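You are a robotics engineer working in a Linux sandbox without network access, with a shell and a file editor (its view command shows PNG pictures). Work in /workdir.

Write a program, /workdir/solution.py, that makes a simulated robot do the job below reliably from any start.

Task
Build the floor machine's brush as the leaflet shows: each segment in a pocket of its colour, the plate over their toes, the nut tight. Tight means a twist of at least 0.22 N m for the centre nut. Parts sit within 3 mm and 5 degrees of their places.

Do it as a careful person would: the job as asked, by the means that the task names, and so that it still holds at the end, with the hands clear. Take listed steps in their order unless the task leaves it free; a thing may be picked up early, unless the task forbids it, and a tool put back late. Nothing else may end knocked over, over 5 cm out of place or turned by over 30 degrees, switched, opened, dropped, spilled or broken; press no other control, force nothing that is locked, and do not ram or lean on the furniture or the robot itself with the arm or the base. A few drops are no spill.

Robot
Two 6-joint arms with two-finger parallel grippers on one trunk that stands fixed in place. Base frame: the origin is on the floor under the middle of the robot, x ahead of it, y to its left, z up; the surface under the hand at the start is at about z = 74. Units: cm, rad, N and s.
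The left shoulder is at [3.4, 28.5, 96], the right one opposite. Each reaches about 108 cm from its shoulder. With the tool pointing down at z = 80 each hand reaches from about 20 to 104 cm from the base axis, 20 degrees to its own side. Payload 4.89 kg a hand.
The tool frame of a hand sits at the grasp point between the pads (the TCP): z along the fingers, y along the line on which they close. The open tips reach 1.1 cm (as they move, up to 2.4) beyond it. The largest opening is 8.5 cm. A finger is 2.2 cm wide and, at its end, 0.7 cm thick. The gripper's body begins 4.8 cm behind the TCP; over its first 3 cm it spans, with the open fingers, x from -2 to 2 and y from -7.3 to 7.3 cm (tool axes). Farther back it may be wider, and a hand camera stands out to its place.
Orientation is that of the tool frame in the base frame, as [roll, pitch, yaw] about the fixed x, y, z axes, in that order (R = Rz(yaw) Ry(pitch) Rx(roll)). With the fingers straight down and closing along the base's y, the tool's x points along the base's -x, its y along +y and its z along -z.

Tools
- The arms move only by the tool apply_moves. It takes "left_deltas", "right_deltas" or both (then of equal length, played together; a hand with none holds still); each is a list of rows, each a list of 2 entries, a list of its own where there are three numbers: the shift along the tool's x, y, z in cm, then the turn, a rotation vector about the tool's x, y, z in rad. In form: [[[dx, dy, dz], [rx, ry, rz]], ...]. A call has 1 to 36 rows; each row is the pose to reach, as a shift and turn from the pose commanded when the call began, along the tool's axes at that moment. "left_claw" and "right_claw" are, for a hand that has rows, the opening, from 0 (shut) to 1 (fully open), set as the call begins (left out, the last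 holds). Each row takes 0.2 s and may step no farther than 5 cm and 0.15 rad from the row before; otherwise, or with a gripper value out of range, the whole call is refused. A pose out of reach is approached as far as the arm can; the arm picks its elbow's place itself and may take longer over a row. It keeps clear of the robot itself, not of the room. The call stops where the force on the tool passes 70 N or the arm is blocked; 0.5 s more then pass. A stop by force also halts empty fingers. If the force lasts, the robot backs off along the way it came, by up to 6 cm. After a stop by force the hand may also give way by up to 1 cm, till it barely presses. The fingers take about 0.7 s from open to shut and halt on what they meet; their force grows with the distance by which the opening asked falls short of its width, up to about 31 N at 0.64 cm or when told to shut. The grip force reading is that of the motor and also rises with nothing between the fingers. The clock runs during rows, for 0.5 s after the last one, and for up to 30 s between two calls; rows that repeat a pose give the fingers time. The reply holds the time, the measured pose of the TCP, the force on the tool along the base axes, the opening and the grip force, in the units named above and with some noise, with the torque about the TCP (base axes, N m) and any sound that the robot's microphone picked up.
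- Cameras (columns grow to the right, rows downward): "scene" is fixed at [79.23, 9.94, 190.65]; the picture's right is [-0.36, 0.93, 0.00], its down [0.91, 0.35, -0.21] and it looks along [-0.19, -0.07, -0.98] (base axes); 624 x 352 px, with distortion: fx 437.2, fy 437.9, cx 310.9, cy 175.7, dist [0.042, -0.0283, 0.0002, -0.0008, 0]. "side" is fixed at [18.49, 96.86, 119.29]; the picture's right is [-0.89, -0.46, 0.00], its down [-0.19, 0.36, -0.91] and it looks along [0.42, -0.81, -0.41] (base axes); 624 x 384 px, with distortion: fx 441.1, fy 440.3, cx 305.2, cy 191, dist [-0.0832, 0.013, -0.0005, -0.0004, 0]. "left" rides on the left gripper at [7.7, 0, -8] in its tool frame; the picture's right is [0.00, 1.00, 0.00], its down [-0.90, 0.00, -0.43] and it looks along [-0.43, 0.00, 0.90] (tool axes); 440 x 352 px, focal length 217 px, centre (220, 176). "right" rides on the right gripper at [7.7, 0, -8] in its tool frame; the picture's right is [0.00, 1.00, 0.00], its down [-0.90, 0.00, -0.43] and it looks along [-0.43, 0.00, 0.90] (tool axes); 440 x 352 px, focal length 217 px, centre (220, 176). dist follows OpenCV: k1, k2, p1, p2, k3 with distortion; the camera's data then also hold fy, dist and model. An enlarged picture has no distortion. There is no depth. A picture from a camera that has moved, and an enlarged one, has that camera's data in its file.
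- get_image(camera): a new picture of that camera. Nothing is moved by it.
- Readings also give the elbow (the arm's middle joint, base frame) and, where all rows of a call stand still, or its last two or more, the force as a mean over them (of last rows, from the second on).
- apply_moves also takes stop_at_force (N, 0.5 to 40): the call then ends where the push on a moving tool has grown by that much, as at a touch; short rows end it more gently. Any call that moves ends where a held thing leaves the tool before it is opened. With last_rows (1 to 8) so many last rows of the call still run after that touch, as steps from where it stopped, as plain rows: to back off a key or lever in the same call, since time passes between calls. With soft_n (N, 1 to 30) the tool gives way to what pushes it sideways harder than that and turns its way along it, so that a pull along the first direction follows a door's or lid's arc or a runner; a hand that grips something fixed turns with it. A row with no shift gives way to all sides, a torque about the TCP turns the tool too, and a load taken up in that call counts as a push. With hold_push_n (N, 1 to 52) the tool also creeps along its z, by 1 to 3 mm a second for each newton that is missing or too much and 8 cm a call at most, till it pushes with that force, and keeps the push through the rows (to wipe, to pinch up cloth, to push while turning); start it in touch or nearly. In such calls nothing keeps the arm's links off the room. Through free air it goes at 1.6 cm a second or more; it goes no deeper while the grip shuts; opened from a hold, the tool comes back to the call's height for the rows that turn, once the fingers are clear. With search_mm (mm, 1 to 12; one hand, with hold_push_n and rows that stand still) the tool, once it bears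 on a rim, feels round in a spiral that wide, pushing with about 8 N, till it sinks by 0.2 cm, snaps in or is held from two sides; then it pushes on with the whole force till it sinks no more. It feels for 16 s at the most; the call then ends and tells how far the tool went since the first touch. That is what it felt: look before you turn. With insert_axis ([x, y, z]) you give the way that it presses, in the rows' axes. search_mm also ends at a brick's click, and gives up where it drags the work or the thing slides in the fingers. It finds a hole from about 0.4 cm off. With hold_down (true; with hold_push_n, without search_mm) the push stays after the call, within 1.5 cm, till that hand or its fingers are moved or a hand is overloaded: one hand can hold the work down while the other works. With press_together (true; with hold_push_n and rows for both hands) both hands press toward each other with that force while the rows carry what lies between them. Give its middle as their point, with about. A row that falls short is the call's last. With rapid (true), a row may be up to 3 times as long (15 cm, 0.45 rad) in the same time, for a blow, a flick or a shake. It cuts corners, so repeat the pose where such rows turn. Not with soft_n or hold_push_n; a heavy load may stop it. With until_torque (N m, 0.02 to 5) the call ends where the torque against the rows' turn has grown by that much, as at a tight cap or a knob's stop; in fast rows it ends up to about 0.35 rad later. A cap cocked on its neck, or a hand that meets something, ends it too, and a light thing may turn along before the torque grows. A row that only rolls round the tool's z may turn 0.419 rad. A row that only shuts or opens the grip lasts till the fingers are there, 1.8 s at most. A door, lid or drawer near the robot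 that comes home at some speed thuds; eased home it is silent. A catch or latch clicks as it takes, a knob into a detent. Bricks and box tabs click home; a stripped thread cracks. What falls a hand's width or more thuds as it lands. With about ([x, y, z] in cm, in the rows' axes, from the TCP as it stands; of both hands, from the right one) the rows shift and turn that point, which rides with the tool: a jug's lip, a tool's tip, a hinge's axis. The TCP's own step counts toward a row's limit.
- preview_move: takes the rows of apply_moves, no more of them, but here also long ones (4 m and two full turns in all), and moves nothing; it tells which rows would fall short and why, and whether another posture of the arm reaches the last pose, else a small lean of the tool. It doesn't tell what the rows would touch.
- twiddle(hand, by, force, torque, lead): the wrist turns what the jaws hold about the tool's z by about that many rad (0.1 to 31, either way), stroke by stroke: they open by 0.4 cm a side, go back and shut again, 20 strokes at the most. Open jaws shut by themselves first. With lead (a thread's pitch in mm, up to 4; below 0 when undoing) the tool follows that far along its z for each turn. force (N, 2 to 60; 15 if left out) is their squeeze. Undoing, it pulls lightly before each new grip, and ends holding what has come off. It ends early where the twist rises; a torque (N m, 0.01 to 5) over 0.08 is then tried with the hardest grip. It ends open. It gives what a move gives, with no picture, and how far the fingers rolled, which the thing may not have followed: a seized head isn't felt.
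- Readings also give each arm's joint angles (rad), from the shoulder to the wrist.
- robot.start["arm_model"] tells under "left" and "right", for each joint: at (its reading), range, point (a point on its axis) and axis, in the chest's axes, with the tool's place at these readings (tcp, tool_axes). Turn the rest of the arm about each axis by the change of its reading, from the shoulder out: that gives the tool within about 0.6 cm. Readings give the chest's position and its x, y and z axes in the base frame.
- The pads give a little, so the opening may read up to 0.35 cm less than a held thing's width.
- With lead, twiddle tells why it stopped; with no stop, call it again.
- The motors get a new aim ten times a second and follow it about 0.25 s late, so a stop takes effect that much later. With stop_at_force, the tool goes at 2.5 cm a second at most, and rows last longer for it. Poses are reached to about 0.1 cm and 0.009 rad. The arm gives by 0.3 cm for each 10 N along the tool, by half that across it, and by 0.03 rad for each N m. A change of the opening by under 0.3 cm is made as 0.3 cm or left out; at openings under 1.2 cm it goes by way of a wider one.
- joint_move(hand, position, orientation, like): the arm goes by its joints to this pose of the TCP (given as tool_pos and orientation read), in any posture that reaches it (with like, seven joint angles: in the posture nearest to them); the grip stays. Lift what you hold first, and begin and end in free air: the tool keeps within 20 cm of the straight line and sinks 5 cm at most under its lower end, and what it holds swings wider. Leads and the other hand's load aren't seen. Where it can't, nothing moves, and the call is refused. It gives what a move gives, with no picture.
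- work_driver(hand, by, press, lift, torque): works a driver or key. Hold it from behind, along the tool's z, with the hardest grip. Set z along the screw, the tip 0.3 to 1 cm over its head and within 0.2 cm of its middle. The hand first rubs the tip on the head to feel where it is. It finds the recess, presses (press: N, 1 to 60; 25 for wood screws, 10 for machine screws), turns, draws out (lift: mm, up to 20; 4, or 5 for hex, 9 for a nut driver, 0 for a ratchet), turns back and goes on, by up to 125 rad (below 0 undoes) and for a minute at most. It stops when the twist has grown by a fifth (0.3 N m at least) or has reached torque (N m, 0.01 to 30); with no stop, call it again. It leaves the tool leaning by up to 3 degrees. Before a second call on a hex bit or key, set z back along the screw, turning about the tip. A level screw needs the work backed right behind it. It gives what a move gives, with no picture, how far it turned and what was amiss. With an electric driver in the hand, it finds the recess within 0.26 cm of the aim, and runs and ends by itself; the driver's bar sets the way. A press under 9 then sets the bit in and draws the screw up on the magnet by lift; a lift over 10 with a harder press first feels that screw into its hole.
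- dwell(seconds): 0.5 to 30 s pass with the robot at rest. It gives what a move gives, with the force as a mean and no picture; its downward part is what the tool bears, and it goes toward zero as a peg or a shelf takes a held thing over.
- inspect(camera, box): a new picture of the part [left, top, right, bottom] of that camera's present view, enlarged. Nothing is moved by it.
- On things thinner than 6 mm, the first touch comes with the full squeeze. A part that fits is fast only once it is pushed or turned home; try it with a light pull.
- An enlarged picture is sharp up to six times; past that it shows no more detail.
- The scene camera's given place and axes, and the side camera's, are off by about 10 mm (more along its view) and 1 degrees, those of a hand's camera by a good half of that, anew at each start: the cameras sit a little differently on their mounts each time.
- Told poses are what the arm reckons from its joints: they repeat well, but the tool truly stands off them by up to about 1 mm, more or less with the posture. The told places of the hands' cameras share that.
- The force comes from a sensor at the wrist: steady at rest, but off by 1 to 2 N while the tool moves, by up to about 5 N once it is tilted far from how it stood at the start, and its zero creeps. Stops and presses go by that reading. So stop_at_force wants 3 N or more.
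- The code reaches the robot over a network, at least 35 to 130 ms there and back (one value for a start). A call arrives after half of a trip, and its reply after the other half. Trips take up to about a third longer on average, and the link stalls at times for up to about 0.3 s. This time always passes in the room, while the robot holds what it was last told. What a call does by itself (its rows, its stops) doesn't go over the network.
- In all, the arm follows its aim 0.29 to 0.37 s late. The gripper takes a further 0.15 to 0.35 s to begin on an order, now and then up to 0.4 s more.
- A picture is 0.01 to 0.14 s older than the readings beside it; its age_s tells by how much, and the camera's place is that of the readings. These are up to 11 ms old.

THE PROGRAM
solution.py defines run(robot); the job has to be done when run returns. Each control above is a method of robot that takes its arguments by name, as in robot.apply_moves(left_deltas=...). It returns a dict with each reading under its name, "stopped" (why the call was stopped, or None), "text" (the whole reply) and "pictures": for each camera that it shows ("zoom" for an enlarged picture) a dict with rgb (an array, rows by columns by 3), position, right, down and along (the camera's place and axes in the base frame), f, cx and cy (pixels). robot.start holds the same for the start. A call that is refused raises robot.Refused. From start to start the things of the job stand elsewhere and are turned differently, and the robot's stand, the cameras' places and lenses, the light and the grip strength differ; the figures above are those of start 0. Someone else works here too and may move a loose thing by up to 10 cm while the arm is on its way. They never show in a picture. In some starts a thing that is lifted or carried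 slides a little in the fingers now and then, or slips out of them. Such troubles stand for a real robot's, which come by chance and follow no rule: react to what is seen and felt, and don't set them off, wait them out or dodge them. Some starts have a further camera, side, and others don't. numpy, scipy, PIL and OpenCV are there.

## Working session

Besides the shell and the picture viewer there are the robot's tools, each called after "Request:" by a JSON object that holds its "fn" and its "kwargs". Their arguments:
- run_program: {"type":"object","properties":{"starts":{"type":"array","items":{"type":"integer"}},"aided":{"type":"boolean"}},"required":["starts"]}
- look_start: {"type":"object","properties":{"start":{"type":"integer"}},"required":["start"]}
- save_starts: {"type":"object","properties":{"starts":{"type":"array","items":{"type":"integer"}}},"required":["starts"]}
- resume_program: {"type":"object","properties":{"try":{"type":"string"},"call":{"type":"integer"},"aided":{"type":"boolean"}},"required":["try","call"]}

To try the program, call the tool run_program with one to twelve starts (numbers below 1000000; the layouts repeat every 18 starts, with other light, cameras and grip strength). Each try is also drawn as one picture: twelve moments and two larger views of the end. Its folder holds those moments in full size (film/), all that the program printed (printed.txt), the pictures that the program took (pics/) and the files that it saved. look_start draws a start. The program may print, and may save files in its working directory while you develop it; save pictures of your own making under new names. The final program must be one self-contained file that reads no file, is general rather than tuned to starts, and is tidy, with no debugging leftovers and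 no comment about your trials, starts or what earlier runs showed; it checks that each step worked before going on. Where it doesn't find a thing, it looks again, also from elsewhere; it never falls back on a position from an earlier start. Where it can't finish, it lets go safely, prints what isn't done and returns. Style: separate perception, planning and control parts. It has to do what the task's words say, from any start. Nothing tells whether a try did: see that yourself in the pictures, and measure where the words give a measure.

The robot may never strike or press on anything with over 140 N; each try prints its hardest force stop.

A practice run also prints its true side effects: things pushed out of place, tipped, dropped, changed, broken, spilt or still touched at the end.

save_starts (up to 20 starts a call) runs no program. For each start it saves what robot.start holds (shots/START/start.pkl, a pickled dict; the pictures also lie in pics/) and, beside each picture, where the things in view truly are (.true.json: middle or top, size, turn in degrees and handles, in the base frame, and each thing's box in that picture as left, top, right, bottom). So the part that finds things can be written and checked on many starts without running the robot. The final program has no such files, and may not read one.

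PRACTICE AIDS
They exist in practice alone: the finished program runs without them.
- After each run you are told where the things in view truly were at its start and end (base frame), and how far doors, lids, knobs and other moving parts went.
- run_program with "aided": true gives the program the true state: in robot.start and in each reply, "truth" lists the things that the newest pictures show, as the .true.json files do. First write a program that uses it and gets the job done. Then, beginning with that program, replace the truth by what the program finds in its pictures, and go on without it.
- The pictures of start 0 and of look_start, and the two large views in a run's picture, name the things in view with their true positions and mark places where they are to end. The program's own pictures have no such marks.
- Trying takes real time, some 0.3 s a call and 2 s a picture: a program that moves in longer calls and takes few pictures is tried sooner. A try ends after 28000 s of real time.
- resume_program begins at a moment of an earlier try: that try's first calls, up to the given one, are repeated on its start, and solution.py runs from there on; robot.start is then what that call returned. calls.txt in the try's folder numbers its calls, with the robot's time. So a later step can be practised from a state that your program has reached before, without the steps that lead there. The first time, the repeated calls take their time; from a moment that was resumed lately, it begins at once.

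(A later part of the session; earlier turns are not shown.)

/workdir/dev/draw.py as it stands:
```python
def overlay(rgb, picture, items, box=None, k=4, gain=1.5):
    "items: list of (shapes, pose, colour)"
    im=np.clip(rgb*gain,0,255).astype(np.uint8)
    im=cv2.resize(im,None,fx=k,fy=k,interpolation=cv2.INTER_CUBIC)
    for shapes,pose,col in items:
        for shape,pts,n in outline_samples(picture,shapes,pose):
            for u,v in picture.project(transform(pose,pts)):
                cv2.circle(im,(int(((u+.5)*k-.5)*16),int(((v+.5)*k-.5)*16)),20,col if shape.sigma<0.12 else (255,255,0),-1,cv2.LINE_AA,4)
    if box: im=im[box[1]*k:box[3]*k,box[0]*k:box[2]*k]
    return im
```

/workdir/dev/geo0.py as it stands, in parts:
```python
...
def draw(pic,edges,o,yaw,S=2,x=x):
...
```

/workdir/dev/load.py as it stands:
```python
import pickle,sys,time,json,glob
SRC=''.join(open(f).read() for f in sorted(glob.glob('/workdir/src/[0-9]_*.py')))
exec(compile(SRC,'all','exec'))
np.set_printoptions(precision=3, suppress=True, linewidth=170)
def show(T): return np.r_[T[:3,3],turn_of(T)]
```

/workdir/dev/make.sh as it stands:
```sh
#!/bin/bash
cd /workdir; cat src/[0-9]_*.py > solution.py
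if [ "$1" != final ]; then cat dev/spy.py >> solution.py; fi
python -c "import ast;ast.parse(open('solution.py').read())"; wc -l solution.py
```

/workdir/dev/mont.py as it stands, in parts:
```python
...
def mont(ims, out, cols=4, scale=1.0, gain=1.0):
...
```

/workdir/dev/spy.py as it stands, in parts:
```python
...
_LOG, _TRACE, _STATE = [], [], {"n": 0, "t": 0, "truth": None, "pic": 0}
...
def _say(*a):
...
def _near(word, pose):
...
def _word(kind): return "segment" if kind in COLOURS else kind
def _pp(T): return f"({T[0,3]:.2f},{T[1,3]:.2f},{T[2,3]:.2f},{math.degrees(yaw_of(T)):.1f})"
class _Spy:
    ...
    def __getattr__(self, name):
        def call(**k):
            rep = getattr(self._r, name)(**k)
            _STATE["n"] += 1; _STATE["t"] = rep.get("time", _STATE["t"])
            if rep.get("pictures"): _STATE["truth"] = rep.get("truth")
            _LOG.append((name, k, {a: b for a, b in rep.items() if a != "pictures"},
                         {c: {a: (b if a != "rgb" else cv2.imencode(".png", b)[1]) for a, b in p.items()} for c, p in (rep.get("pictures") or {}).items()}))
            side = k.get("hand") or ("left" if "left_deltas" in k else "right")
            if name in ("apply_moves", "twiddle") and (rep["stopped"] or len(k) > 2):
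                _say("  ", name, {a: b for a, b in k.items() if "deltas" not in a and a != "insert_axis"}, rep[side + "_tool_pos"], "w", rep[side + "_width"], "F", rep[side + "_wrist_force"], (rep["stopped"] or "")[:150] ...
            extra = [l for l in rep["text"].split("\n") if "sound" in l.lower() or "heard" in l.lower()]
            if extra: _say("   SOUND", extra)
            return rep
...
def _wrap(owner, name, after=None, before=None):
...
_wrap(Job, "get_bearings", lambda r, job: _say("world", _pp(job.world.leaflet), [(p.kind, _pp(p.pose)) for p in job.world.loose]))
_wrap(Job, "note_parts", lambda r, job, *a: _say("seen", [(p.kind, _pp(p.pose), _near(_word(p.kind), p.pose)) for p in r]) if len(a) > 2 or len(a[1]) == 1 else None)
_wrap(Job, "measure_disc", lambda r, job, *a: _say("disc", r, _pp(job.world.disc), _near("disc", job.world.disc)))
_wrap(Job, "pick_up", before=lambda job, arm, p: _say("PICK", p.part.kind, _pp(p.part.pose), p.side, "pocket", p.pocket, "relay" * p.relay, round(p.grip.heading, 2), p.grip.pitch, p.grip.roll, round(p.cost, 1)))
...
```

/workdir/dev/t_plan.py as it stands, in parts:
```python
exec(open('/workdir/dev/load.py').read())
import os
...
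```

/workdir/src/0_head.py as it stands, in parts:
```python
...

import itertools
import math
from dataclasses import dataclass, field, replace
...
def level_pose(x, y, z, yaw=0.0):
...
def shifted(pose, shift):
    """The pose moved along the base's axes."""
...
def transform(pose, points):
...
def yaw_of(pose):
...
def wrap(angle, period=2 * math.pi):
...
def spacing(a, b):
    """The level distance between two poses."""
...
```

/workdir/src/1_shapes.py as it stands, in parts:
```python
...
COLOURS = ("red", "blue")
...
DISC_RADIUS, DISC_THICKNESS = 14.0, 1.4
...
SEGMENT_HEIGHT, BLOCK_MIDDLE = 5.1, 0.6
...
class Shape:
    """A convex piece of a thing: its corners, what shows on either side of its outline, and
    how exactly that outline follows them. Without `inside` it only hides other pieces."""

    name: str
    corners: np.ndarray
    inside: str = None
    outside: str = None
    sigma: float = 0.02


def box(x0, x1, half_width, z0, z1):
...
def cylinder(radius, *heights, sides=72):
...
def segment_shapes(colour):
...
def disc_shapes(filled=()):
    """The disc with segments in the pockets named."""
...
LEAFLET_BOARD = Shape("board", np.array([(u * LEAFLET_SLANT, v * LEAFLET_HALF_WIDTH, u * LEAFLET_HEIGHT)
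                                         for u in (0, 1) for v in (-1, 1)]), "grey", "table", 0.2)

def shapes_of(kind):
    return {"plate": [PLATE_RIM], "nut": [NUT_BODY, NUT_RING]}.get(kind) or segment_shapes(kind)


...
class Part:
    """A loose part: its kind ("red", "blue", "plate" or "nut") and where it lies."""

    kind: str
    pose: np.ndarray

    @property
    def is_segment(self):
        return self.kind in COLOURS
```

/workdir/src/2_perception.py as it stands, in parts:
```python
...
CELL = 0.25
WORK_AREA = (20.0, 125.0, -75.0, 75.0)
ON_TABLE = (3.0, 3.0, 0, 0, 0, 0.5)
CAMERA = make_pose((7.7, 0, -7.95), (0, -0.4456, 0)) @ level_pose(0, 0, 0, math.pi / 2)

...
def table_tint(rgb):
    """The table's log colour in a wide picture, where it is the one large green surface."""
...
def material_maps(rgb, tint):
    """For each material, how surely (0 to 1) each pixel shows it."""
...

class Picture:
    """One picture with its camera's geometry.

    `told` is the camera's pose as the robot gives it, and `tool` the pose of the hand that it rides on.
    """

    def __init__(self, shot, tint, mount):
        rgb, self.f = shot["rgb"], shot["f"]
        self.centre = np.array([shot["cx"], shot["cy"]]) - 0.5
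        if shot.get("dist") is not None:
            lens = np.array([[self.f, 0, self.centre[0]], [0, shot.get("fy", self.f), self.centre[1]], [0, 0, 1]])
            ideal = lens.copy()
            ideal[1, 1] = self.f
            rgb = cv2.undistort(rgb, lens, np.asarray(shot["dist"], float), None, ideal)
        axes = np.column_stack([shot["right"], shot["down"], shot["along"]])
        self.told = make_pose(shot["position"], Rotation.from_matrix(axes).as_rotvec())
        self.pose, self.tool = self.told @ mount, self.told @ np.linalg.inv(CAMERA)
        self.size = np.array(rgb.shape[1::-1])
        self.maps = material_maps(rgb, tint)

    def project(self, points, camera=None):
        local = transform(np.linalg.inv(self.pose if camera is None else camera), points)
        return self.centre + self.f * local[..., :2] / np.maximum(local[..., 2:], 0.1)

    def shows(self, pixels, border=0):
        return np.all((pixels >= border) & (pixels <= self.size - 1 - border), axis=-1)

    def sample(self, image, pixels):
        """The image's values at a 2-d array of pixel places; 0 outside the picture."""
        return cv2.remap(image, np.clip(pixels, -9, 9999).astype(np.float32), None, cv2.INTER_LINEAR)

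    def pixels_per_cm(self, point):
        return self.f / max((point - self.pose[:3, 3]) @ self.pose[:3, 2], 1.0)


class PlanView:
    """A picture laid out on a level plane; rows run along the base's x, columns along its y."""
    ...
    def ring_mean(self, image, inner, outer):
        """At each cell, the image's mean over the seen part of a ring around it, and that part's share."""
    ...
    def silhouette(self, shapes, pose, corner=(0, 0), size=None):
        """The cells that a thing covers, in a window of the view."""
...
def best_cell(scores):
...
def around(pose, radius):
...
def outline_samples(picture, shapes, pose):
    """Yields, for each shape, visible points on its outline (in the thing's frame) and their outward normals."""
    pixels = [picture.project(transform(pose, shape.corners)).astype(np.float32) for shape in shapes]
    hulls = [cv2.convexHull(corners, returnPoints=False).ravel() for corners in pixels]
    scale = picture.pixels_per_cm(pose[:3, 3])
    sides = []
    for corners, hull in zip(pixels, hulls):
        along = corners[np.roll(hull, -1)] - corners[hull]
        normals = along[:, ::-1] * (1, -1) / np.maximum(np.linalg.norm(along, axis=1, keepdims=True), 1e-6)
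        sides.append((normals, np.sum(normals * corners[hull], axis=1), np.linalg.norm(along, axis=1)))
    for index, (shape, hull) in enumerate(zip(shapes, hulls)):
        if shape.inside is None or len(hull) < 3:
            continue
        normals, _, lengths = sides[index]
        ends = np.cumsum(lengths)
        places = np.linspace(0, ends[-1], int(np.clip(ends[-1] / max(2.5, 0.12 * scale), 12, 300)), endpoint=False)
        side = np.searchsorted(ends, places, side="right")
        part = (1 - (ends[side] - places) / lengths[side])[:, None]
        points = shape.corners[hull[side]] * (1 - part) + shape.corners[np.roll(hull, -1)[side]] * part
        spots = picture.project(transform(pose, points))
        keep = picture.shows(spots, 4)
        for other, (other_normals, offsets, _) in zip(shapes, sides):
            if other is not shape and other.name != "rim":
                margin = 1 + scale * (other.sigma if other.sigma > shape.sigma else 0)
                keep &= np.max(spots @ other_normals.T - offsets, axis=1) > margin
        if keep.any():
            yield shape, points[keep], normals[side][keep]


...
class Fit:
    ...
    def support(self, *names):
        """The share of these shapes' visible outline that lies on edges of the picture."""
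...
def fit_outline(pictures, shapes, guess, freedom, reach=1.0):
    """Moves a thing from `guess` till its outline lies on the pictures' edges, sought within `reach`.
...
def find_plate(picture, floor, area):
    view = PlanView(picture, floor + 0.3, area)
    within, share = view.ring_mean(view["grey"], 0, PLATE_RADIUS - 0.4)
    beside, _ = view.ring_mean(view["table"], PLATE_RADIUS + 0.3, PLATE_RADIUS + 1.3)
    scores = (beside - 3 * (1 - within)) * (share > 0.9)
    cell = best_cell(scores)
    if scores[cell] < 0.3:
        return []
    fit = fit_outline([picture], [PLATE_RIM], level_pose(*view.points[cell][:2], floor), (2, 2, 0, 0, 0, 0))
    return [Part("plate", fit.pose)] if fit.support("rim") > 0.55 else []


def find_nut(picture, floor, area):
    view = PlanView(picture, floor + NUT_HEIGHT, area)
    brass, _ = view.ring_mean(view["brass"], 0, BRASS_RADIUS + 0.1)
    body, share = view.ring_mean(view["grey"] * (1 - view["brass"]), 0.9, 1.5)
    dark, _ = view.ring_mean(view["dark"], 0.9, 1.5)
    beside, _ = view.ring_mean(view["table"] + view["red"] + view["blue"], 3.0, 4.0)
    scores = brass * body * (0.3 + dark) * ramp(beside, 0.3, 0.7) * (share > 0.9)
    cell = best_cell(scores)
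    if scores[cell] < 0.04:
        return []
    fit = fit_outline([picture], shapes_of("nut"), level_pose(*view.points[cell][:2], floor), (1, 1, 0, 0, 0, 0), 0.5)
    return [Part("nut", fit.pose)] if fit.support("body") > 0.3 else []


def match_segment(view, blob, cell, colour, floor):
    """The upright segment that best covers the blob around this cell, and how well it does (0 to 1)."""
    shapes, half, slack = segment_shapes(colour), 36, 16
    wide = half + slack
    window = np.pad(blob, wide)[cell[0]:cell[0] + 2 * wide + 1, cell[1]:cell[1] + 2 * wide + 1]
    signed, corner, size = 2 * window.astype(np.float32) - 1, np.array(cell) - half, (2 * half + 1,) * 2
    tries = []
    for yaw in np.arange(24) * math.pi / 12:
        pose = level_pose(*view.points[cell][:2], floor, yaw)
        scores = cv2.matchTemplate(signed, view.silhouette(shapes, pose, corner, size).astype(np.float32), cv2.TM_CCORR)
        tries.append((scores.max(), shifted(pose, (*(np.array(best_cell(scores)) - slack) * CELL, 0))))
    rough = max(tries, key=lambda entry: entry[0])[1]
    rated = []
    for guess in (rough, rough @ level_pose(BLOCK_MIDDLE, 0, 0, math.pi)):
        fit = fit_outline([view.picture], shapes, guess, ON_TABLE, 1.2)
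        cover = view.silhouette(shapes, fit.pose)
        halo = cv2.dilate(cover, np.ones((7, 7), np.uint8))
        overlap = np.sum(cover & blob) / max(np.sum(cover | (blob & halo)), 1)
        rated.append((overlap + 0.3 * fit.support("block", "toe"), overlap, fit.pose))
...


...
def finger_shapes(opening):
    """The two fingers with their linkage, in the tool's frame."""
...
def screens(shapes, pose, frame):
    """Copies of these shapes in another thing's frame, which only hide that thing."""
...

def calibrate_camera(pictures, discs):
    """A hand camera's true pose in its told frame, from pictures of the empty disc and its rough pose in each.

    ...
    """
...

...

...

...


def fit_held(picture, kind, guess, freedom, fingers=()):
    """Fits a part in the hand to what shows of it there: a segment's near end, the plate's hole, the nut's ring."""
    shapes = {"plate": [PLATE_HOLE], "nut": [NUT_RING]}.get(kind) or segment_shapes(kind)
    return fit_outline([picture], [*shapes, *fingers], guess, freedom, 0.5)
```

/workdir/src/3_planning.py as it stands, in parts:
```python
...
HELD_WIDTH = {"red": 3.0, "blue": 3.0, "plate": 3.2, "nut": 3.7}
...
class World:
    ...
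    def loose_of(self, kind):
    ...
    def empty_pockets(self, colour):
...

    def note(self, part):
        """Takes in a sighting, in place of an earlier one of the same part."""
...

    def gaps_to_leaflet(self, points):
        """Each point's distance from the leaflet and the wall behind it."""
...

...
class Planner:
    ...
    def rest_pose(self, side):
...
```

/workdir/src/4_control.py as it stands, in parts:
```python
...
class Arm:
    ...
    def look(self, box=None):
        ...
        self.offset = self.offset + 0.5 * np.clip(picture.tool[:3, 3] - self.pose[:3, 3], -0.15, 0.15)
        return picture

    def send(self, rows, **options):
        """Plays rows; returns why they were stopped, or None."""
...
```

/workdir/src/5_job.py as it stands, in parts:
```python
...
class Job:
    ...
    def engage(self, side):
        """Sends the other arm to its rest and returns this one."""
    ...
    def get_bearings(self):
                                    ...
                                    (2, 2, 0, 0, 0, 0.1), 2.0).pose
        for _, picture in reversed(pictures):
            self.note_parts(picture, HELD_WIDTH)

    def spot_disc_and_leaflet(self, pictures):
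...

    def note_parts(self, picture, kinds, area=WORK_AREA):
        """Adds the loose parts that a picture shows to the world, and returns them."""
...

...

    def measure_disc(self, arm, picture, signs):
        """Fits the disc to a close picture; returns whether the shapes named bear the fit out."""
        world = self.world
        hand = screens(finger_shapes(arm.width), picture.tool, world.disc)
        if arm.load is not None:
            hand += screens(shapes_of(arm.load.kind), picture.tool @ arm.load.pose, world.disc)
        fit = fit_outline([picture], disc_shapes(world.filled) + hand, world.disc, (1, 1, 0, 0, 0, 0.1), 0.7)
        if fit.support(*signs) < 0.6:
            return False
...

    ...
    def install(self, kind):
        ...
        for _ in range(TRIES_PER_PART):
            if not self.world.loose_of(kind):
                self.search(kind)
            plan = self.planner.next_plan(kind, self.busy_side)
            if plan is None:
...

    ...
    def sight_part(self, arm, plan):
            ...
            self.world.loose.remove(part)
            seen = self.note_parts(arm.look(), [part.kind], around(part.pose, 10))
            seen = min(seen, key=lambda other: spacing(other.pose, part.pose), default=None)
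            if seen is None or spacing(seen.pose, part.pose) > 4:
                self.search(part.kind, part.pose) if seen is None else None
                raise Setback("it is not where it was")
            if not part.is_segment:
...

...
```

```bash
cd /workdir; cut -c1-260 runs/009_start0/trace.txt | grep -v "_claw" | head -90
```

```text
[21 30s] calib [0.336, 0.434, -0.469, 0.003, 0.008, 0.002] (54.90,7.83,75.38,3.3) 0.14 ([54.9, 7.7, 76.5], 3.0, 0)
[34 54s] calib [-0.612, -0.261, -0.106, 0.003, 0.001, 0.013] (54.96,7.77,75.41,3.2) 0.1 ([54.9, 7.7, 76.5], 3.0, 0)
[34 54s] world (76.52,-3.49,74.00,4.4) [('red', '(48.50,-30.91,74.00,59.5)'), ('blue', '(76.93,-30.69,74.00,-113.2)'), ('blue', '(68.16,-43.12,74.00,120.3)'), ('red', '(75.75,48.12,74.00,-81.6)'), ('red', '(50.91,-11.57,74.00,-168.9)'), ('red', '(56.89,31.01,7
[34 54s] PICK red (75.75,48.12,74.00,-81.6) left pocket 2  0 0 0 0.3
[36 60s] seen [('red', '(75.52,48.00,74.00,-80.9)', ([75.4, 47.9, 76.5], -81.0, 0))]
[40 68s] held [-6 -2  0  0  0  0] 0.98 (75.53,48.00,73.99,-80.7) ([75.5, 47.9, 76.6], -81.0, 0)
[44 77s] held [ 4 -1  0  0  0  0] 1.0 (54.95,9.84,82.54,93.5) ([54.9, 9.7, 85.1], 93.0, 0)
[44 77s] disc True (54.97,7.79,75.40,3.3) ([54.9, 7.7, 76.5], 3.0, 0)
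[48 85s]    apply_moves {'stop_at_force': 7} [54.43, 16.85, 78.73] w 3.0 F [0.3, -0.3, 0.5] stopped in row 13 (left hand): the force on the tool changed by as much as was asked; the commanded pose now lies on the row's line, as far along as t 
[48 85s] lowered 0.0
[48 85s] home True [-0.01 -0.04  0.  ]
[50 89s] PICK red (56.89,31.01,74.00,-29.5) left pocket 6  0 0 0 0.5
[53 98s] seen [('red', '(56.52,31.00,74.00,-29.9)', ([56.6, 30.9, 76.5], -31.0, 0))]
[57 106s] held [10 -1  0  0  0  0] 1.0 (56.61,30.94,74.00,-30.1) ([56.6, 30.9, 76.5], -30.0, 0)
[60 111s] held [ 3 -1  0  0  0  0] 1.0 (54.99,5.56,82.57,-86.8) ([54.9, 5.5, 85.1], -87.0, 0)
[60 111s] disc True (54.99,7.78,75.40,3.2) ([54.9, 7.7, 76.5], 3.0, 0)
[64 119s]    apply_moves {'stop_at_force': 7} [55.43, -1.28, 78.66] w 3.0 F [0.6, -0.3, 1.1] stopped in row 13 (left hand): the force on the tool changed by as much as was asked; the commanded pose now lies on the row's line, as far along as t 
[64 119s] lowered -0.03
[64 119s] home True [-0.04 -0.01 -0.03]
[67 127s] PICK red (48.50,-30.91,74.00,59.5) right pocket 0  0 0 0 0.6
[69 131s] seen [('red', '(48.11,-30.91,74.00,57.9)', ([48.3, -31.0, 76.5], 60.0, 0))]
[73 139s] held [11 -2  0  0  0  0] 0.98 (48.25,-30.82,74.00,57.6) ([48.3, -30.9, 76.6], 57.0, 0)
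[78 153s] held [2 1 0 0 0 0] 1.0 (57.16,7.97,82.69,3.3) ([57.2, 7.8, 85.2], 3.0, 0)
[78 153s] disc True (54.90,7.82,75.40,3.3) ([54.9, 7.7, 76.5], 3.0, 0)
[82 160s]    apply_moves {'stop_at_force': 7} [63.9, 8.23, 78.69] w 3.0 F [0.0, 0.9, 1.3] stopped in row 13 (right hand): the force on the tool changed by as much as was asked; the commanded pose now lies on the row's line, as far along as  
[82 160s] lowered 0.05
[82 160s] home True [-0.02 -0.01  0.04]
[84 164s] PICK red (50.91,-11.57,74.00,-168.9) right pocket 4  0 0 0 1.5
[87 171s] seen [('red', '(50.83,-11.23,74.00,-168.4)', ([50.8, -11.4, 76.5], -169.0, 0))]
[91 180s] held [11 -2  0  0  0  0] 1.0 (50.73,-11.18,74.00,-168.4) ([50.8, -11.3, 76.6], -168.0, 0)
[94 184s] held [3 0 0 0 0 0] 1.0 (52.59,7.74,82.58,-176.7) ([52.7, 7.6, 85.1], -177.0, 1)
[94 184s] disc True (54.88,7.85,75.40,3.3) ([54.9, 7.7, 76.5], 3.0, 0)
[98 192s]    apply_moves {'stop_at_force': 7} [45.96, 7.24, 78.62] w 3.0 F [0.2, 1.0, 1.2] stopped in row 13 (right hand): the force on the tool changed by as much as was asked; the commanded pose now lies on the row's line, as far along as  
[98 192s] lowered 0.03
[98 192s] home True [-0.03 -0.04  0.03]
[100 195s] PICK blue (68.16,-43.12,74.00,120.3) right pocket 1  3.14 0 0 0.7
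[102 200s] seen [('blue', '(75.97,-32.20,74.00,68.4)', ([76.7, -30.8, 76.5], -113.0, 0)), ('blue', '(67.82,-42.89,74.00,119.0)', ([67.8, -43.0, 76.5], 119.0, 0))]
[106 208s] held [4 2 0 0 0 0] 0.97 (67.81,-42.88,74.00,118.8) ([67.9, -43.0, 76.6], 119.0, 0)
[109 214s] held [-6  0  0  0  0  0] 1.0 (65.12,19.59,82.57,48.6) ([65.2, 19.5, 85.1], 49.0, 1)
[109 214s] disc True (54.86,7.84,75.40,3.0) ([54.9, 7.7, 76.5], 3.0, 0)
[113 221s]    apply_moves {'stop_at_force': 7} [60.98, 14.49, 78.58] w 3.0 F [-0.8, 1.0, 1.7] stopped in row 13 (right hand): the force on the tool changed by as much as was asked; the commanded pose now lies on the row's line, as far along as  
[113 221s] lowered 0.03
[113 221s] home True [0.03 0.03 0.03]
[115 225s] PICK blue (75.97,-32.20,74.00,68.4) right pocket 7  3.14 0 0 1.1
[117 229s] seen [('blue', '(76.62,-30.68,74.00,-112.5)', ([76.7, -30.8, 76.5], -113.0, 0))]
[119 230s] seen [('blue', '(76.63,-30.62,74.00,-112.6)', ([76.7, -30.8, 76.5], -113.0, 0))]
[123 238s] held [12 -2  0  0  0  0] 0.98 (76.60,-30.70,74.00,-112.6) ([76.6, -30.8, 76.6], -113.0, 0)
[126 244s] held [0 1 0 0 0 0] 1.0 (56.56,6.42,82.48,-42.0) ([56.6, 6.3, 85.0], -42.0, 0)
[126 244s] disc True (54.87,7.78,75.40,3.5) ([54.9, 7.7, 76.5], 3.0, 0)
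[130 252s]    apply_moves {'stop_at_force': 7} [61.67, 1.75, 78.68] w 3.0 F [-0.4, 1.1, 1.2] stopped in row 13 (right hand): the force on the tool changed by as much as was asked; the commanded pose now lies on the row's line, as far along as  
[130 252s] lowered -0.0
[130 252s] home True [ 0.02  0.03 -0.  ]
[134 261s] PICK blue (73.89,29.56,74.00,-105.0) left pocket 5  0 0 0 1.3
[136 265s] seen [('blue', '(73.25,33.49,74.00,105.3)', ([73.7, 29.5, 76.5], -105.0, 0))]
[139 272s] seen [('blue', '(73.73,29.44,74.00,-104.3)', ([73.7, 29.5, 76.5], -105.0, 0)), ('blue', '(70.43,38.99,74.00,2.9)', ([70.4, 38.9, 76.5], 3.0, 0))]
[139 272s] SETBACK it is not where it was
[139 272s] PICK blue (73.73,29.44,74.00,-104.3) left pocket 5  0 0 0 1.3
[142 278s] seen [('blue', '(73.30,33.93,74.00,107.4)', ([73.7, 29.5, 76.5], -105.0, 0))]
[142 278s] SETBACK it is not where it was
[142 278s] PICK blue (73.30,33.93,74.00,107.4) left pocket 5  0 0 0 1.1
[145 285s] seen [('blue', '(73.72,29.47,74.00,-104.2)', ([73.7, 29.5, 76.5], -105.0, 0)), ('blue', '(70.43,39.00,74.00,2.9)', ([70.4, 38.9, 76.5], 3.0, 0))]
[145 285s] SETBACK it is not where it was
[145 285s] PICK blue (73.72,29.47,74.00,-104.2) left pocket 5  0 0 0 1.3
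[148 291s] seen [('blue', '(73.22,33.72,74.00,106.8)', ([73.7, 29.5, 76.5], -105.0, 0))]
[148 291s] SETBACK it is not where it was
[148 291s] PICK blue (73.22,33.72,74.00,106.8) left pocket 5  0 0 0 1.1
[151 298s] seen [('blue', '(73.74,29.47,74.00,-104.2)', ([73.7, 29.5, 76.5], -105.0, 0)), ('blue', '(70.43,39.00,74.00,2.9)', ([70.4, 38.9, 76.5], 3.0, 0))]
[151 298s] SETBACK it is not where it was
[151 298s] PICK blue (73.74,29.47,74.00,-104.2) left pocket 5  0 0 0 1.3
[154 304s] seen [('blue', '(73.19,33.79,74.00,107.8)', ([73.7, 29.5, 76.5], -105.0, 0))]
[154 304s] SETBACK it is not where it was
[154 304s] PICK blue (73.19,33.79,74.00,107.8) left pocket 5  0 0 0 1.1
[157 311s] seen [('blue', '(73.74,29.46,74.00,-104.2)', ([73.7, 29.5, 76.5], -105.0, 0)), ('blue', '(70.44,38.99,74.00,2.9)', ([70.4, 38.9, 76.5], 3.0, 0))]
[157 311s] SETBACK it is not where it was
[157 311s] PICK blue (73.74,29.46,74.00,-104.2) left pocket 5  0 0 0 1.3
[160 317s] seen [('blue', '(73.31,34.02,74.00,107.7)', ([73.7, 29.5, 76.5], -105.0, 0))]
[160 317s] SETBACK it is not where it was
[160 317s] PICK blue (73.31,34.02,74.00,107.7) left pocket 5  0 0 0 1.0
[163 324s] seen [('blue', '(73.74,29.46,74.00,-104.2)', ([73.7, 29.5, 76.5], -105.0, 0)), ('blue', '(70.44,38.97,74.00,2.7)', ([70.4, 38.9, 76.5], 3.0, 0))]
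[163 324s] SETBACK it is not where it was
```

```bash
cd /workdir && cat >> dev/load.py <<'EOF'
sys.path.insert(0,'/workdir/dev'); from mont import mont
exec(open('/workdir/dev/draw.py').read())
_cache={}
def runlog(run):
    if run not in _cache: _cache[run]=pickle.load(open(glob.glob(f'/workdir/runs/{run}*/log.pkl')[0],'rb'))
    return _cache[run]
def shot(run,n):
    "picture of call n (1-based): (rgb, Picture, truth)"
    D=runlog(run); name,k,rep,pics=D['log'][n-1]; s=dict(list(pics.values())[0]); s['rgb']=cv2.imdecode(s['rgb'],1)
    mount,tint=D['arms'].get(k['camera'],(np.eye(4),None))
    return s['rgb'],Picture(s,table_tint(s['rgb']) if tint is None else tint,mount),rep.get('truth')
def piccalls(run): return [i+1 for i,l in enumerate(runlog(run)['log']) if l[3]]
def label(im,text):
    im=np.ascontiguousarray(im); cv2.putText(im,str(text),(4,16),0,0.55,(255,255,0),1,cv2.LINE_AA); return im
EOF
cat > dev/pics.py <<'EOF'
exec(open('/workdir/dev/load.py').read())
run=sys.argv[1]; calls=piccalls(run); sel=[]
for a in sys.argv[2:]:
    if '-' in a: lo,hi=map(int,a.split('-')); sel+=[n for n in calls if lo<=n<=hi]
    else: sel.append(int(a))
mont([label(np.clip(shot(run,n)[0]*1.3,0,255).astype(np.uint8),n) for n in sel],'/workdir/view/m.png',cols=min(4,len(sel)))
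EOF
python dev/pics.py 009 2 4 6 8 102 136 139 44 109 126 40 106
```

```text
(no output)
```

View /workdir/view/m.png

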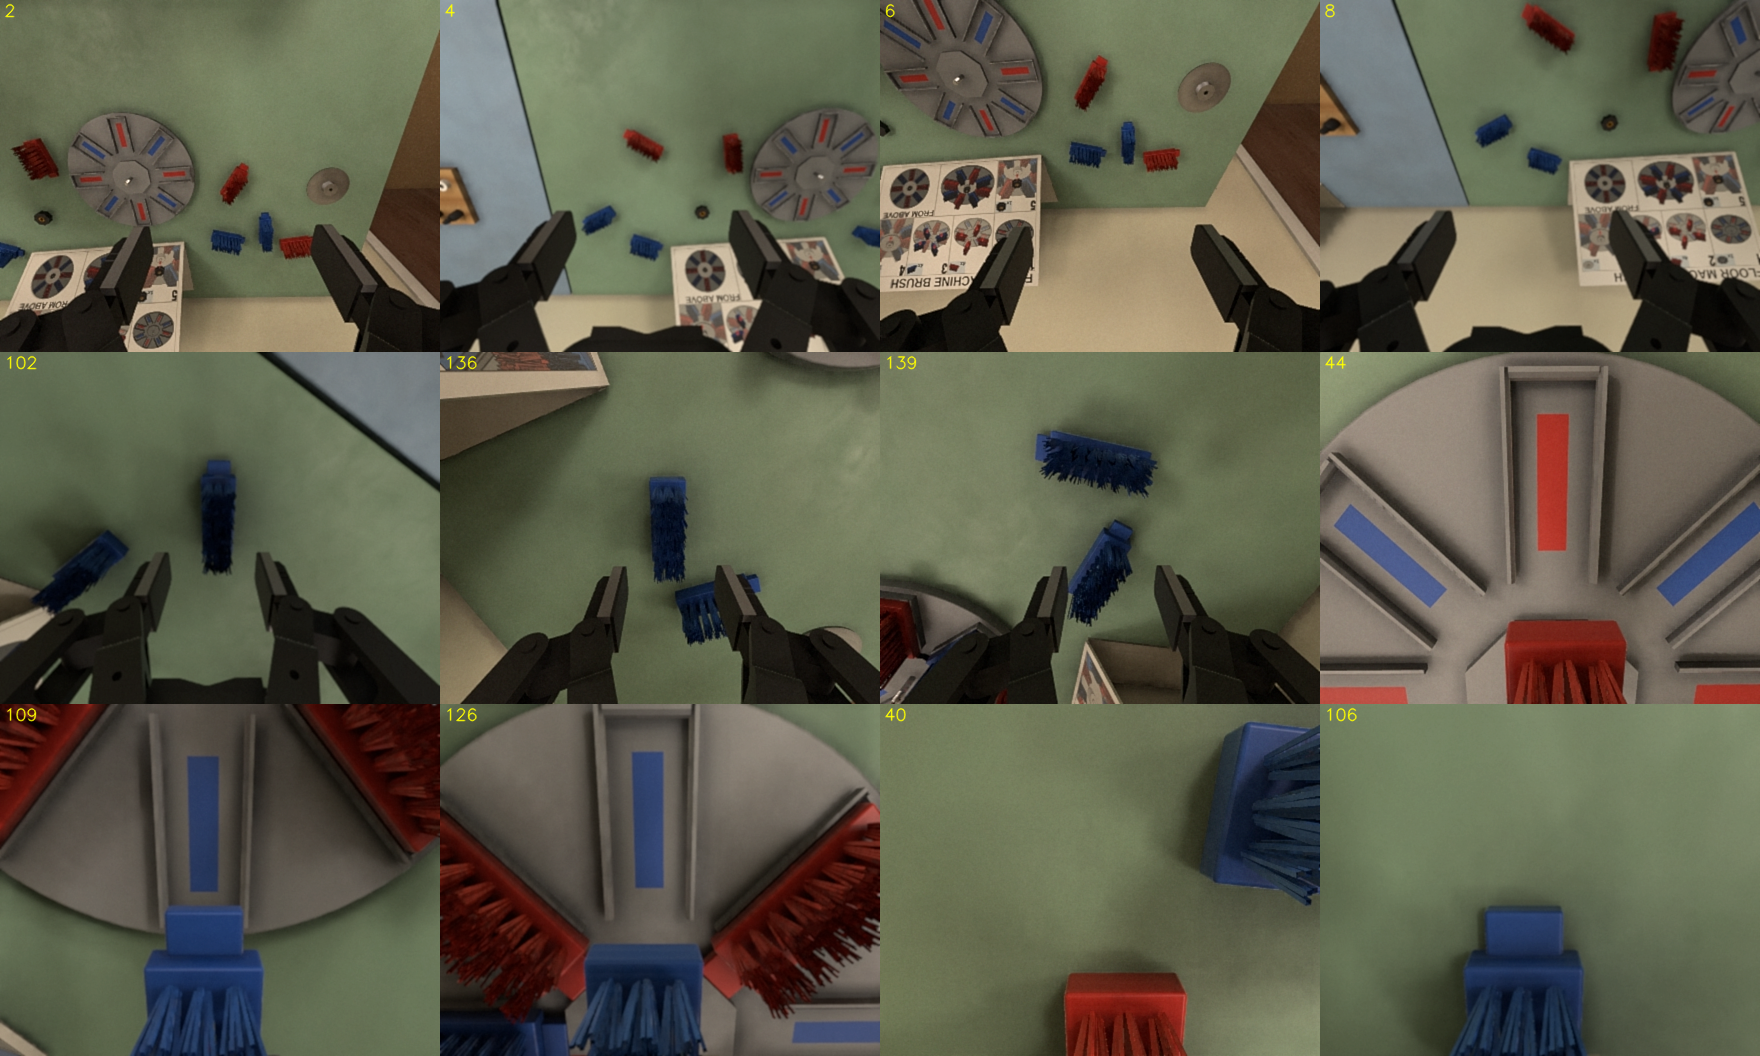

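```bash
cd /workdir && python - <<'EOF'
p='src/0_head.py'; s=open(p).read()
s=s.replace("import itertools\n","import copy\nimport itertools\n")
open(p,'w').write(s)

p='src/1_shapes.py'; s=open(p).read()
s=s.replace('''    """A convex piece of a thing: its corners, what shows on either side of its outline, and
    how exactly that outline follows them. Without `inside` it only hides other pieces."""
''','''    """A convex piece of a thing: its corners, what shows on either side of its outline, and
    how exactly that outline follows them."""
''')
s=s.replace('''def shapes_of(kind):''','''def hand_shapes(opening):
    """What the hand's camera sees of the gripper, in the tool's frame."""
    pad, linkage = box(-1.2, 1.2, 0.55, -2.0, 2.4) + (0, 0.5, 0), box(-2, 2, 1.8, -5.5, -1.8) + (0, 1.9, 0)
    return [Shape("body", box(-2, 2, 4, -6, -4.8))] + [
        Shape("finger", (corners + (0, opening / 2, 0)) * (1, side, 1)) for corners in (pad, linkage) for side in (-1, 1)]


def shapes_of(kind):''')
s=s.replace('''    """A loose part: its kind ("red", "blue", "plate" or "nut") and where it lies."""

    kind: str
    pose: np.ndarray
''','''    """A loose part: its kind ("red", "blue", "plate" or "nut"), where it lies, and how well it was seen."""

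    kind: str
    pose: np.ndarray
    rating: float = 0.0
''')
open(p,'w').write(s)

p='src/2_perception.py'; s=open(p).read()
s=s.replace('''        self.size = np.array(rgb.shape[1::-1])
        self.maps = material_maps(rgb, tint)
''','''        self.maps = material_maps(rgb, tint)
        self.inset = inset_map(np.ones(rgb.shape[:2], np.uint8))

    def without(self, shapes, pose, margin=0.25):
        """The picture less the part that this thing covers."""
        cover = np.zeros(self.inset.shape, np.uint8)
        for shape in shapes:
            corners = transform(pose, shape.corners)
            if transform(np.linalg.inv(self.pose), corners)[:, 2].min() > 0.5:
                hull = cv2.convexHull(np.round(self.project(corners)).astype(np.int32))
                cv2.fillConvexPoly(cover, hull, 1)
                cv2.polylines(cover, [hull], True, 1, 1 + int(2 * margin * self.pixels_per_cm(corners.mean(axis=0))))
        rest = copy.copy(self)
        rest.inset = np.minimum(self.inset, inset_map(1 - cover))
        return rest
''')
s=s.replace('''        return np.all((pixels >= border) & (pixels <= self.size - 1 - border), axis=-1)
''','''        column, row = np.moveaxis(np.clip(pixels + 0.5, 0, np.array(self.inset.shape[::-1]) - 1).astype(int), -1, 0)
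        return self.inset[row, column] > border
''')
s=s.replace('''class Picture:''','''def inset_map(mask):
    """Each pixel's distance from the mask's edge or the picture's."""
    return cv2.distanceTransform(np.pad(mask[1:-1, 1:-1], 1), cv2.DIST_L2, 3)


class Picture:''')
s=s.replace("        if shape.inside is None or len(hull) < 3:\n","        if len(hull) < 3:\n")
old=s[s.index('def match_segment('):s.index('def calibrate_camera(')]
new='''def rough_segments(view, blob, cell, shapes, floor):
    """The two poses near this cell in which a segment best covers the blob and little beside it."""
    half, slack = 36, 12
    wide = half + slack
    window = np.pad(view.seen * (2.0 * blob - 1), wide)[cell[0]:cell[0] + 2 * wide + 1, cell[1]:cell[1] + 2 * wide + 1]
    tries = []
    for yaw in np.arange(12) * math.pi / 12:
        pose = level_pose(*view.points[cell][:2], floor, yaw)
        cover = view.silhouette(shapes, pose, np.array(cell) - half, (2 * half + 1,) * 2).astype(np.float32)
        template = 1.4 * cover - 0.4 * cv2.dilate(cover, np.ones((7, 7), np.uint8))
        scores = cv2.matchTemplate(window.astype(np.float32), template, cv2.TM_CCORR)
        tries.append((scores.max(), shifted(pose, (*(np.array(best_cell(scores)) - slack) * CELL, 0))))
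    first, *others = [pose for _, pose in sorted(tries, key=lambda entry: -entry[0])]
    return first, next(pose for pose in others if abs(wrap(yaw_of(pose) - yaw_of(first), math.pi)) > 0.6)


def rate_segment(view, blob, colour, guess):
    """The segment fitted from this guess and rated by its cover and edges, or None if the picture belies it."""
    shapes = segment_shapes(colour)
    fit = fit_outline([view.picture], shapes, guess, ON_TABLE, 1.2)
    cover = view.silhouette(shapes, fit.pose)
    halo = cv2.dilate(cover, np.ones((7, 7), np.uint8))
    overlap = np.sum(cover & blob) / max(np.sum((cover | (blob & halo)) * view.seen), 1)
    in_view = np.mean(view.picture.shows(view.picture.project(transform(fit.pose, SEGMENT_POINTS))))
    if overlap > 0.6 and in_view > 0.6:
        return Part(colour, fit.pose, overlap + 0.3 * fit.support("block", "toe") + 0.5 * in_view)
    return None


def find_segments(picture, colour, floor, area):
    view = PlanView(picture, floor + 2, area)
    blob = cv2.morphologyEx((view[colour] > 0.5).astype(np.uint8), cv2.MORPH_CLOSE, np.ones((3, 3), np.uint8))
    labels, stats = cv2.connectedComponentsWithStats(blob)[1:3]
    blob &= stats[labels, cv2.CC_STAT_AREA] * CELL ** 2 < 250
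    near_table, _ = view.ring_mean(view["table"], 4, 16)
    thickness = cv2.distanceTransform(blob, cv2.DIST_L2, 3) * CELL * (near_table > 0.15)
    rated = []
    for _ in range(14):
        cell = best_cell(thickness)
        if thickness[cell] < 1.05:
            break
        for rough in rough_segments(view, blob, cell, segment_shapes(colour), floor):
            rated += filter(None, (rate_segment(view, blob, colour, guess)
                                   for guess in (rough, rough @ level_pose(2 * BLOCK_MIDDLE, 0, 0, math.pi))))
        cv2.circle(thickness, (int(cell[1]), int(cell[0])), int(4.5 / CELL), 0, -1)
    found, taken = [], np.zeros_like(blob)
    for part in sorted(rated, key=lambda part: -part.rating):
        cover = view.silhouette(segment_shapes(colour), part.pose)
        if np.sum(cover & taken) < 0.3 * np.sum(cover):
            found.append(part)
            taken |= cover
    return found


def find_parts(picture, kind, floor, area=WORK_AREA):
    if kind in COLOURS:
        return find_segments(picture, kind, floor, area)
    return (find_plate if kind == "plate" else find_nut)(picture, floor, area)


def is_gone(picture, part):
    """Whether the picture shows bare table where the part should be."""
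    pixels = picture.project(transform(part.pose, cylinder(1.2, 0.8, sides=8)))[None]
    return bool(picture.shows(pixels, 3).all() and picture.sample(picture.maps["table"], pixels).min() > 0.6)


# ---- Measuring closely ----

'''
s=s.replace(old,new)
s=s.replace('''CAMERA = make''','''SEGMENT_POINTS = np.array(list(itertools.product(np.linspace(-4, 4, 9), (-1, 1), (0.5, 2.5, 4.5))))
CAMERA = make''')
s=s.replace('''def fit_held(picture, kind, guess, freedom, fingers=()):''','''def fit_held(picture, kind, guess, freedom):''').replace("[*shapes, *fingers]","shapes")
s=s.replace('''return [Part("plate", fit.pose)] if''','''return [Part("plate", fit.pose, fit.support("rim") + scores[cell])] if''')
s=s.replace('''return [Part("nut", fit.pose)] if''','''return [Part("nut", fit.pose, fit.support("body") + scores[cell])] if''')
open(p,'w').write(s)

p='src/3_planning.py'; s=open(p).read()
old=s[s.index('    def note(self, part):'):s.index('    def gaps_to_leaflet')]
s=s.replace(old,'''    def lacks(self, kind):
        """Whether fewer loose parts of this kind are known than are still needed."""
        return len(self.loose_of(kind)) < (len(self.empty_pockets(kind)) if kind in COLOURS else 1)

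    def note(self, part):
        """Takes in a part, unless one is known to lie there."""
        if all(spacing(other.pose, part.pose) > 3 for other in self.loose):
            self.loose.append(part)
            self.places.append(part.pose[:2, 3])

''')
open(p,'w').write(s)

p='src/4_control.py'; s=open(p).read()
s=s.replace('''        return picture

    def send''','''        return picture.without(hand_shapes(self.width), picture.tool, 0.1)

    def send''')
open(p,'w').write(s)

p='src/5_job.py'; s=open(p).read()
s=s.replace('''        for _, picture in reversed(pictures):
            self.note_parts(picture, HELD_WIDTH)
''','''        self.note_parts([picture for _, picture in pictures], HELD_WIDTH)
''')
old=s[s.index('    def note_parts('):s.index('    def measure_disc(')]
new='''    def note_parts(self, pictures, kinds, area=WORK_AREA):
        """Brings the list of loose parts up to date with these pictures."""
        world, parts = self.world, []
        for picture in pictures:
            picture = picture.without([LEAFLET_BOARD], world.leaflet).without(disc_shapes(world.filled)[1:], world.disc)
            world.loose = [part for part in world.loose if not is_gone(picture, part)]
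            parts += [part for kind in kinds for part in find_parts(picture, kind, world.table, area)]
        for part in sorted(parts, key=lambda part: (not part.is_segment, -part.rating)):
            if spacing(part.pose, world.disc) > DISC_RADIUS:
                world.note(part)

    def search(self, kind, near=None):
        """Looks around a place, then all over the table, till no part of this kind is missing."""
        world = self.world
        places = [] if near is None else [near[:2, 3]]
        places += [world.disc[:2, 3] + (x, side * y) for side in ((1, -1) if self.busy_side == "left" else (-1, 1))
                   for x, y in ((-8, 22), (-5, 45), (18, 45), (18, 25))]
        for x, y in places:
            if not world.lacks(kind):
                return
            arm = self.engage(self.busy_side if abs(y) < 12 else "left" if y > 0 else "right")
            try:
                self.view(arm, (x, y, world.table), 32, 0.25, self.planner.rest_pose(arm.side))
            except Setback:
                continue
            self.note_parts([arm.look()], HELD_WIDTH)

'''
s=s.replace(old,new)
s=s.replace('''        hand = screens(finger_shapes(arm.width), picture.tool, world.disc)
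        if arm.load is not None:
            hand += screens(shapes_of(arm.load.kind), picture.tool @ arm.load.pose, world.disc)
        fit = fit_outline([picture], disc_shapes(world.filled) + hand, world.disc, (1, 1, 0, 0, 0, 0.1), 0.7)
''','''        if arm.load is not None:
            picture = picture.without(shapes_of(arm.load.kind), picture.tool @ arm.load.pose)
        fit = fit_outline([picture], disc_shapes(world.filled), world.disc, (1, 1, 0, 0, 0, 0.1), 0.7)
''')
s=s.replace('''            seen = self.note_parts(arm.look(), [part.kind], around(part.pose, 10))
            seen = min(seen, key=lambda other: spacing(other.pose, part.pose), default=None)
            if seen is None or spacing(seen.pose, part.pose) > 4:
                self.search(part.kind, part.pose) if seen is None else None
                raise''','''            self.note_parts([arm.look()], [part.kind], around(part.pose, 13))
            seen = min(self.world.loose_of(part.kind), key=lambda other: spacing(other.pose, part.pose), default=None)
            if seen is None or spacing(seen.pose, part.pose) > 3:
                self.search(part.kind, part.pose)
                raise''')
s=s.replace('''            if not self.world.loose_of(kind):
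                self.search(kind)
''','''            self.search(kind)
''')
open(p,'w').write(s)

p='dev/spy.py'; s=open(p).read()
old=s[s.index('_wrap(Job, "note_parts"'):s.index('_wrap(Job, "measure_disc"')]
s=s.replace(old,'''_wrap(globals(), "find_parts", lambda r, *a: _say("seen", [(p.kind, _pp(p.pose), round(float(p.rating), 2), _near(_word(p.kind), p.pose)) for p in r]) if r and _STATE.get("on") else None)
_wrap(Job, "get_bearings", lambda r, job: _STATE.update(on=True))
_wrap(Job, "search", before=lambda job, kind, near=None: _say("SEARCH", kind) if job.world.lacks(kind) else None)
''')
s=s.replace('''(rep["stopped"] or "")[:150]''','''(rep["stopped"] or "").replace("the force on the tool changed by as much as was asked; the commanded pose now lies on the row's line, as far along as the tool got", "force")[:150]''')
open(p,'w').write(s)
EOF
cat > dev/t_seen.py <<'EOF'
exec(open('/workdir/dev/load.py').read())
run=sys.argv[1]; ims=[]
for n in map(int,sys.argv[2:]):
    rgb,p,truth=shot(run,n); D=runlog(run)['log']; side=D[n-1][1]['camera']
    w=[l[2][side+'_width'] for l in D[:n] if side+'_width' in l[2]][-1]
    p=p.without(hand_shapes(w),p.tool,0.1); t0=time.time()
    parts=[q for k in HELD_WIDTH for q in find_parts(p,k,74)]
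    print(n,f'{time.time()-t0:.1f}s',[(q.kind,np.round(q.pose[:2,3],1).tolist(),round(math.degrees(yaw_of(q.pose))),round(float(q.rating),2)) for q in parts])
    im=rgb.copy(); im[p.inset==0]=im[p.inset==0]//2+60
    ims.append(label(overlay(im,p,[(shapes_of(q.kind),q.pose,(0,255,255)) for q in parts],k=2,gain=1.3),n))
mont(ims,'view/m.png',cols=min(3,len(ims)),scale=0.75)
EOF
python dev/t_seen.py 009 2 4 6 8 102 136; dev/make.sh
```

```text
2 0.6s [('red', [56.9, 31.0], -29, 1.58), ('red', [50.9, -11.6], -169, 1.54), ('red', [75.8, 47.2], 99, 1.24), ('blue', [70.7, 39.1], 4, 1.61), ('blue', [73.9, 29.6], -105, 1.6), ('plate', [59.1, 53.3], 0, 1.96), ('nut', [66.5, -17.0], 0, 1.21)]
4 0.5s [('red', [51.0, -11.0], -168, 1.51), ('red', [48.5, -30.9], 59, 1.46), ('blue', [77.0, -30.6], -113, 1.56), ('blue', [68.2, -43.2], 120, 1.52), ('nut', [66.5, -16.0], 0, 0.82)]
6 0.6s [('red', [75.7, 48.0], -81, 1.59), ('red', [56.8, 31.0], -30, 1.57), ('blue', [70.6, 39.1], 5, 1.63), ('blue', [73.8, 29.5], -104, 1.59), ('plate', [59.0, 53.3], 0, 1.99)]
8 0.5s [('red', [50.9, -11.1], -168, 1.59), ('red', [48.4, -30.9], 59, 1.56), ('blue', [68.1, -43.1], 120, 1.58), ('blue', [76.9, -30.6], -113, 1.54), ('nut', [66.6, -16.3], 0, 1.37)]
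102 0.4s [('blue', [67.8, -42.9], 119, 1.64)]
136 0.4s [('blue', [73.7, 29.6], -104, 1.68), ('blue', [74.0, 35.9], 101, 1.19)]
1430 solution.py
```

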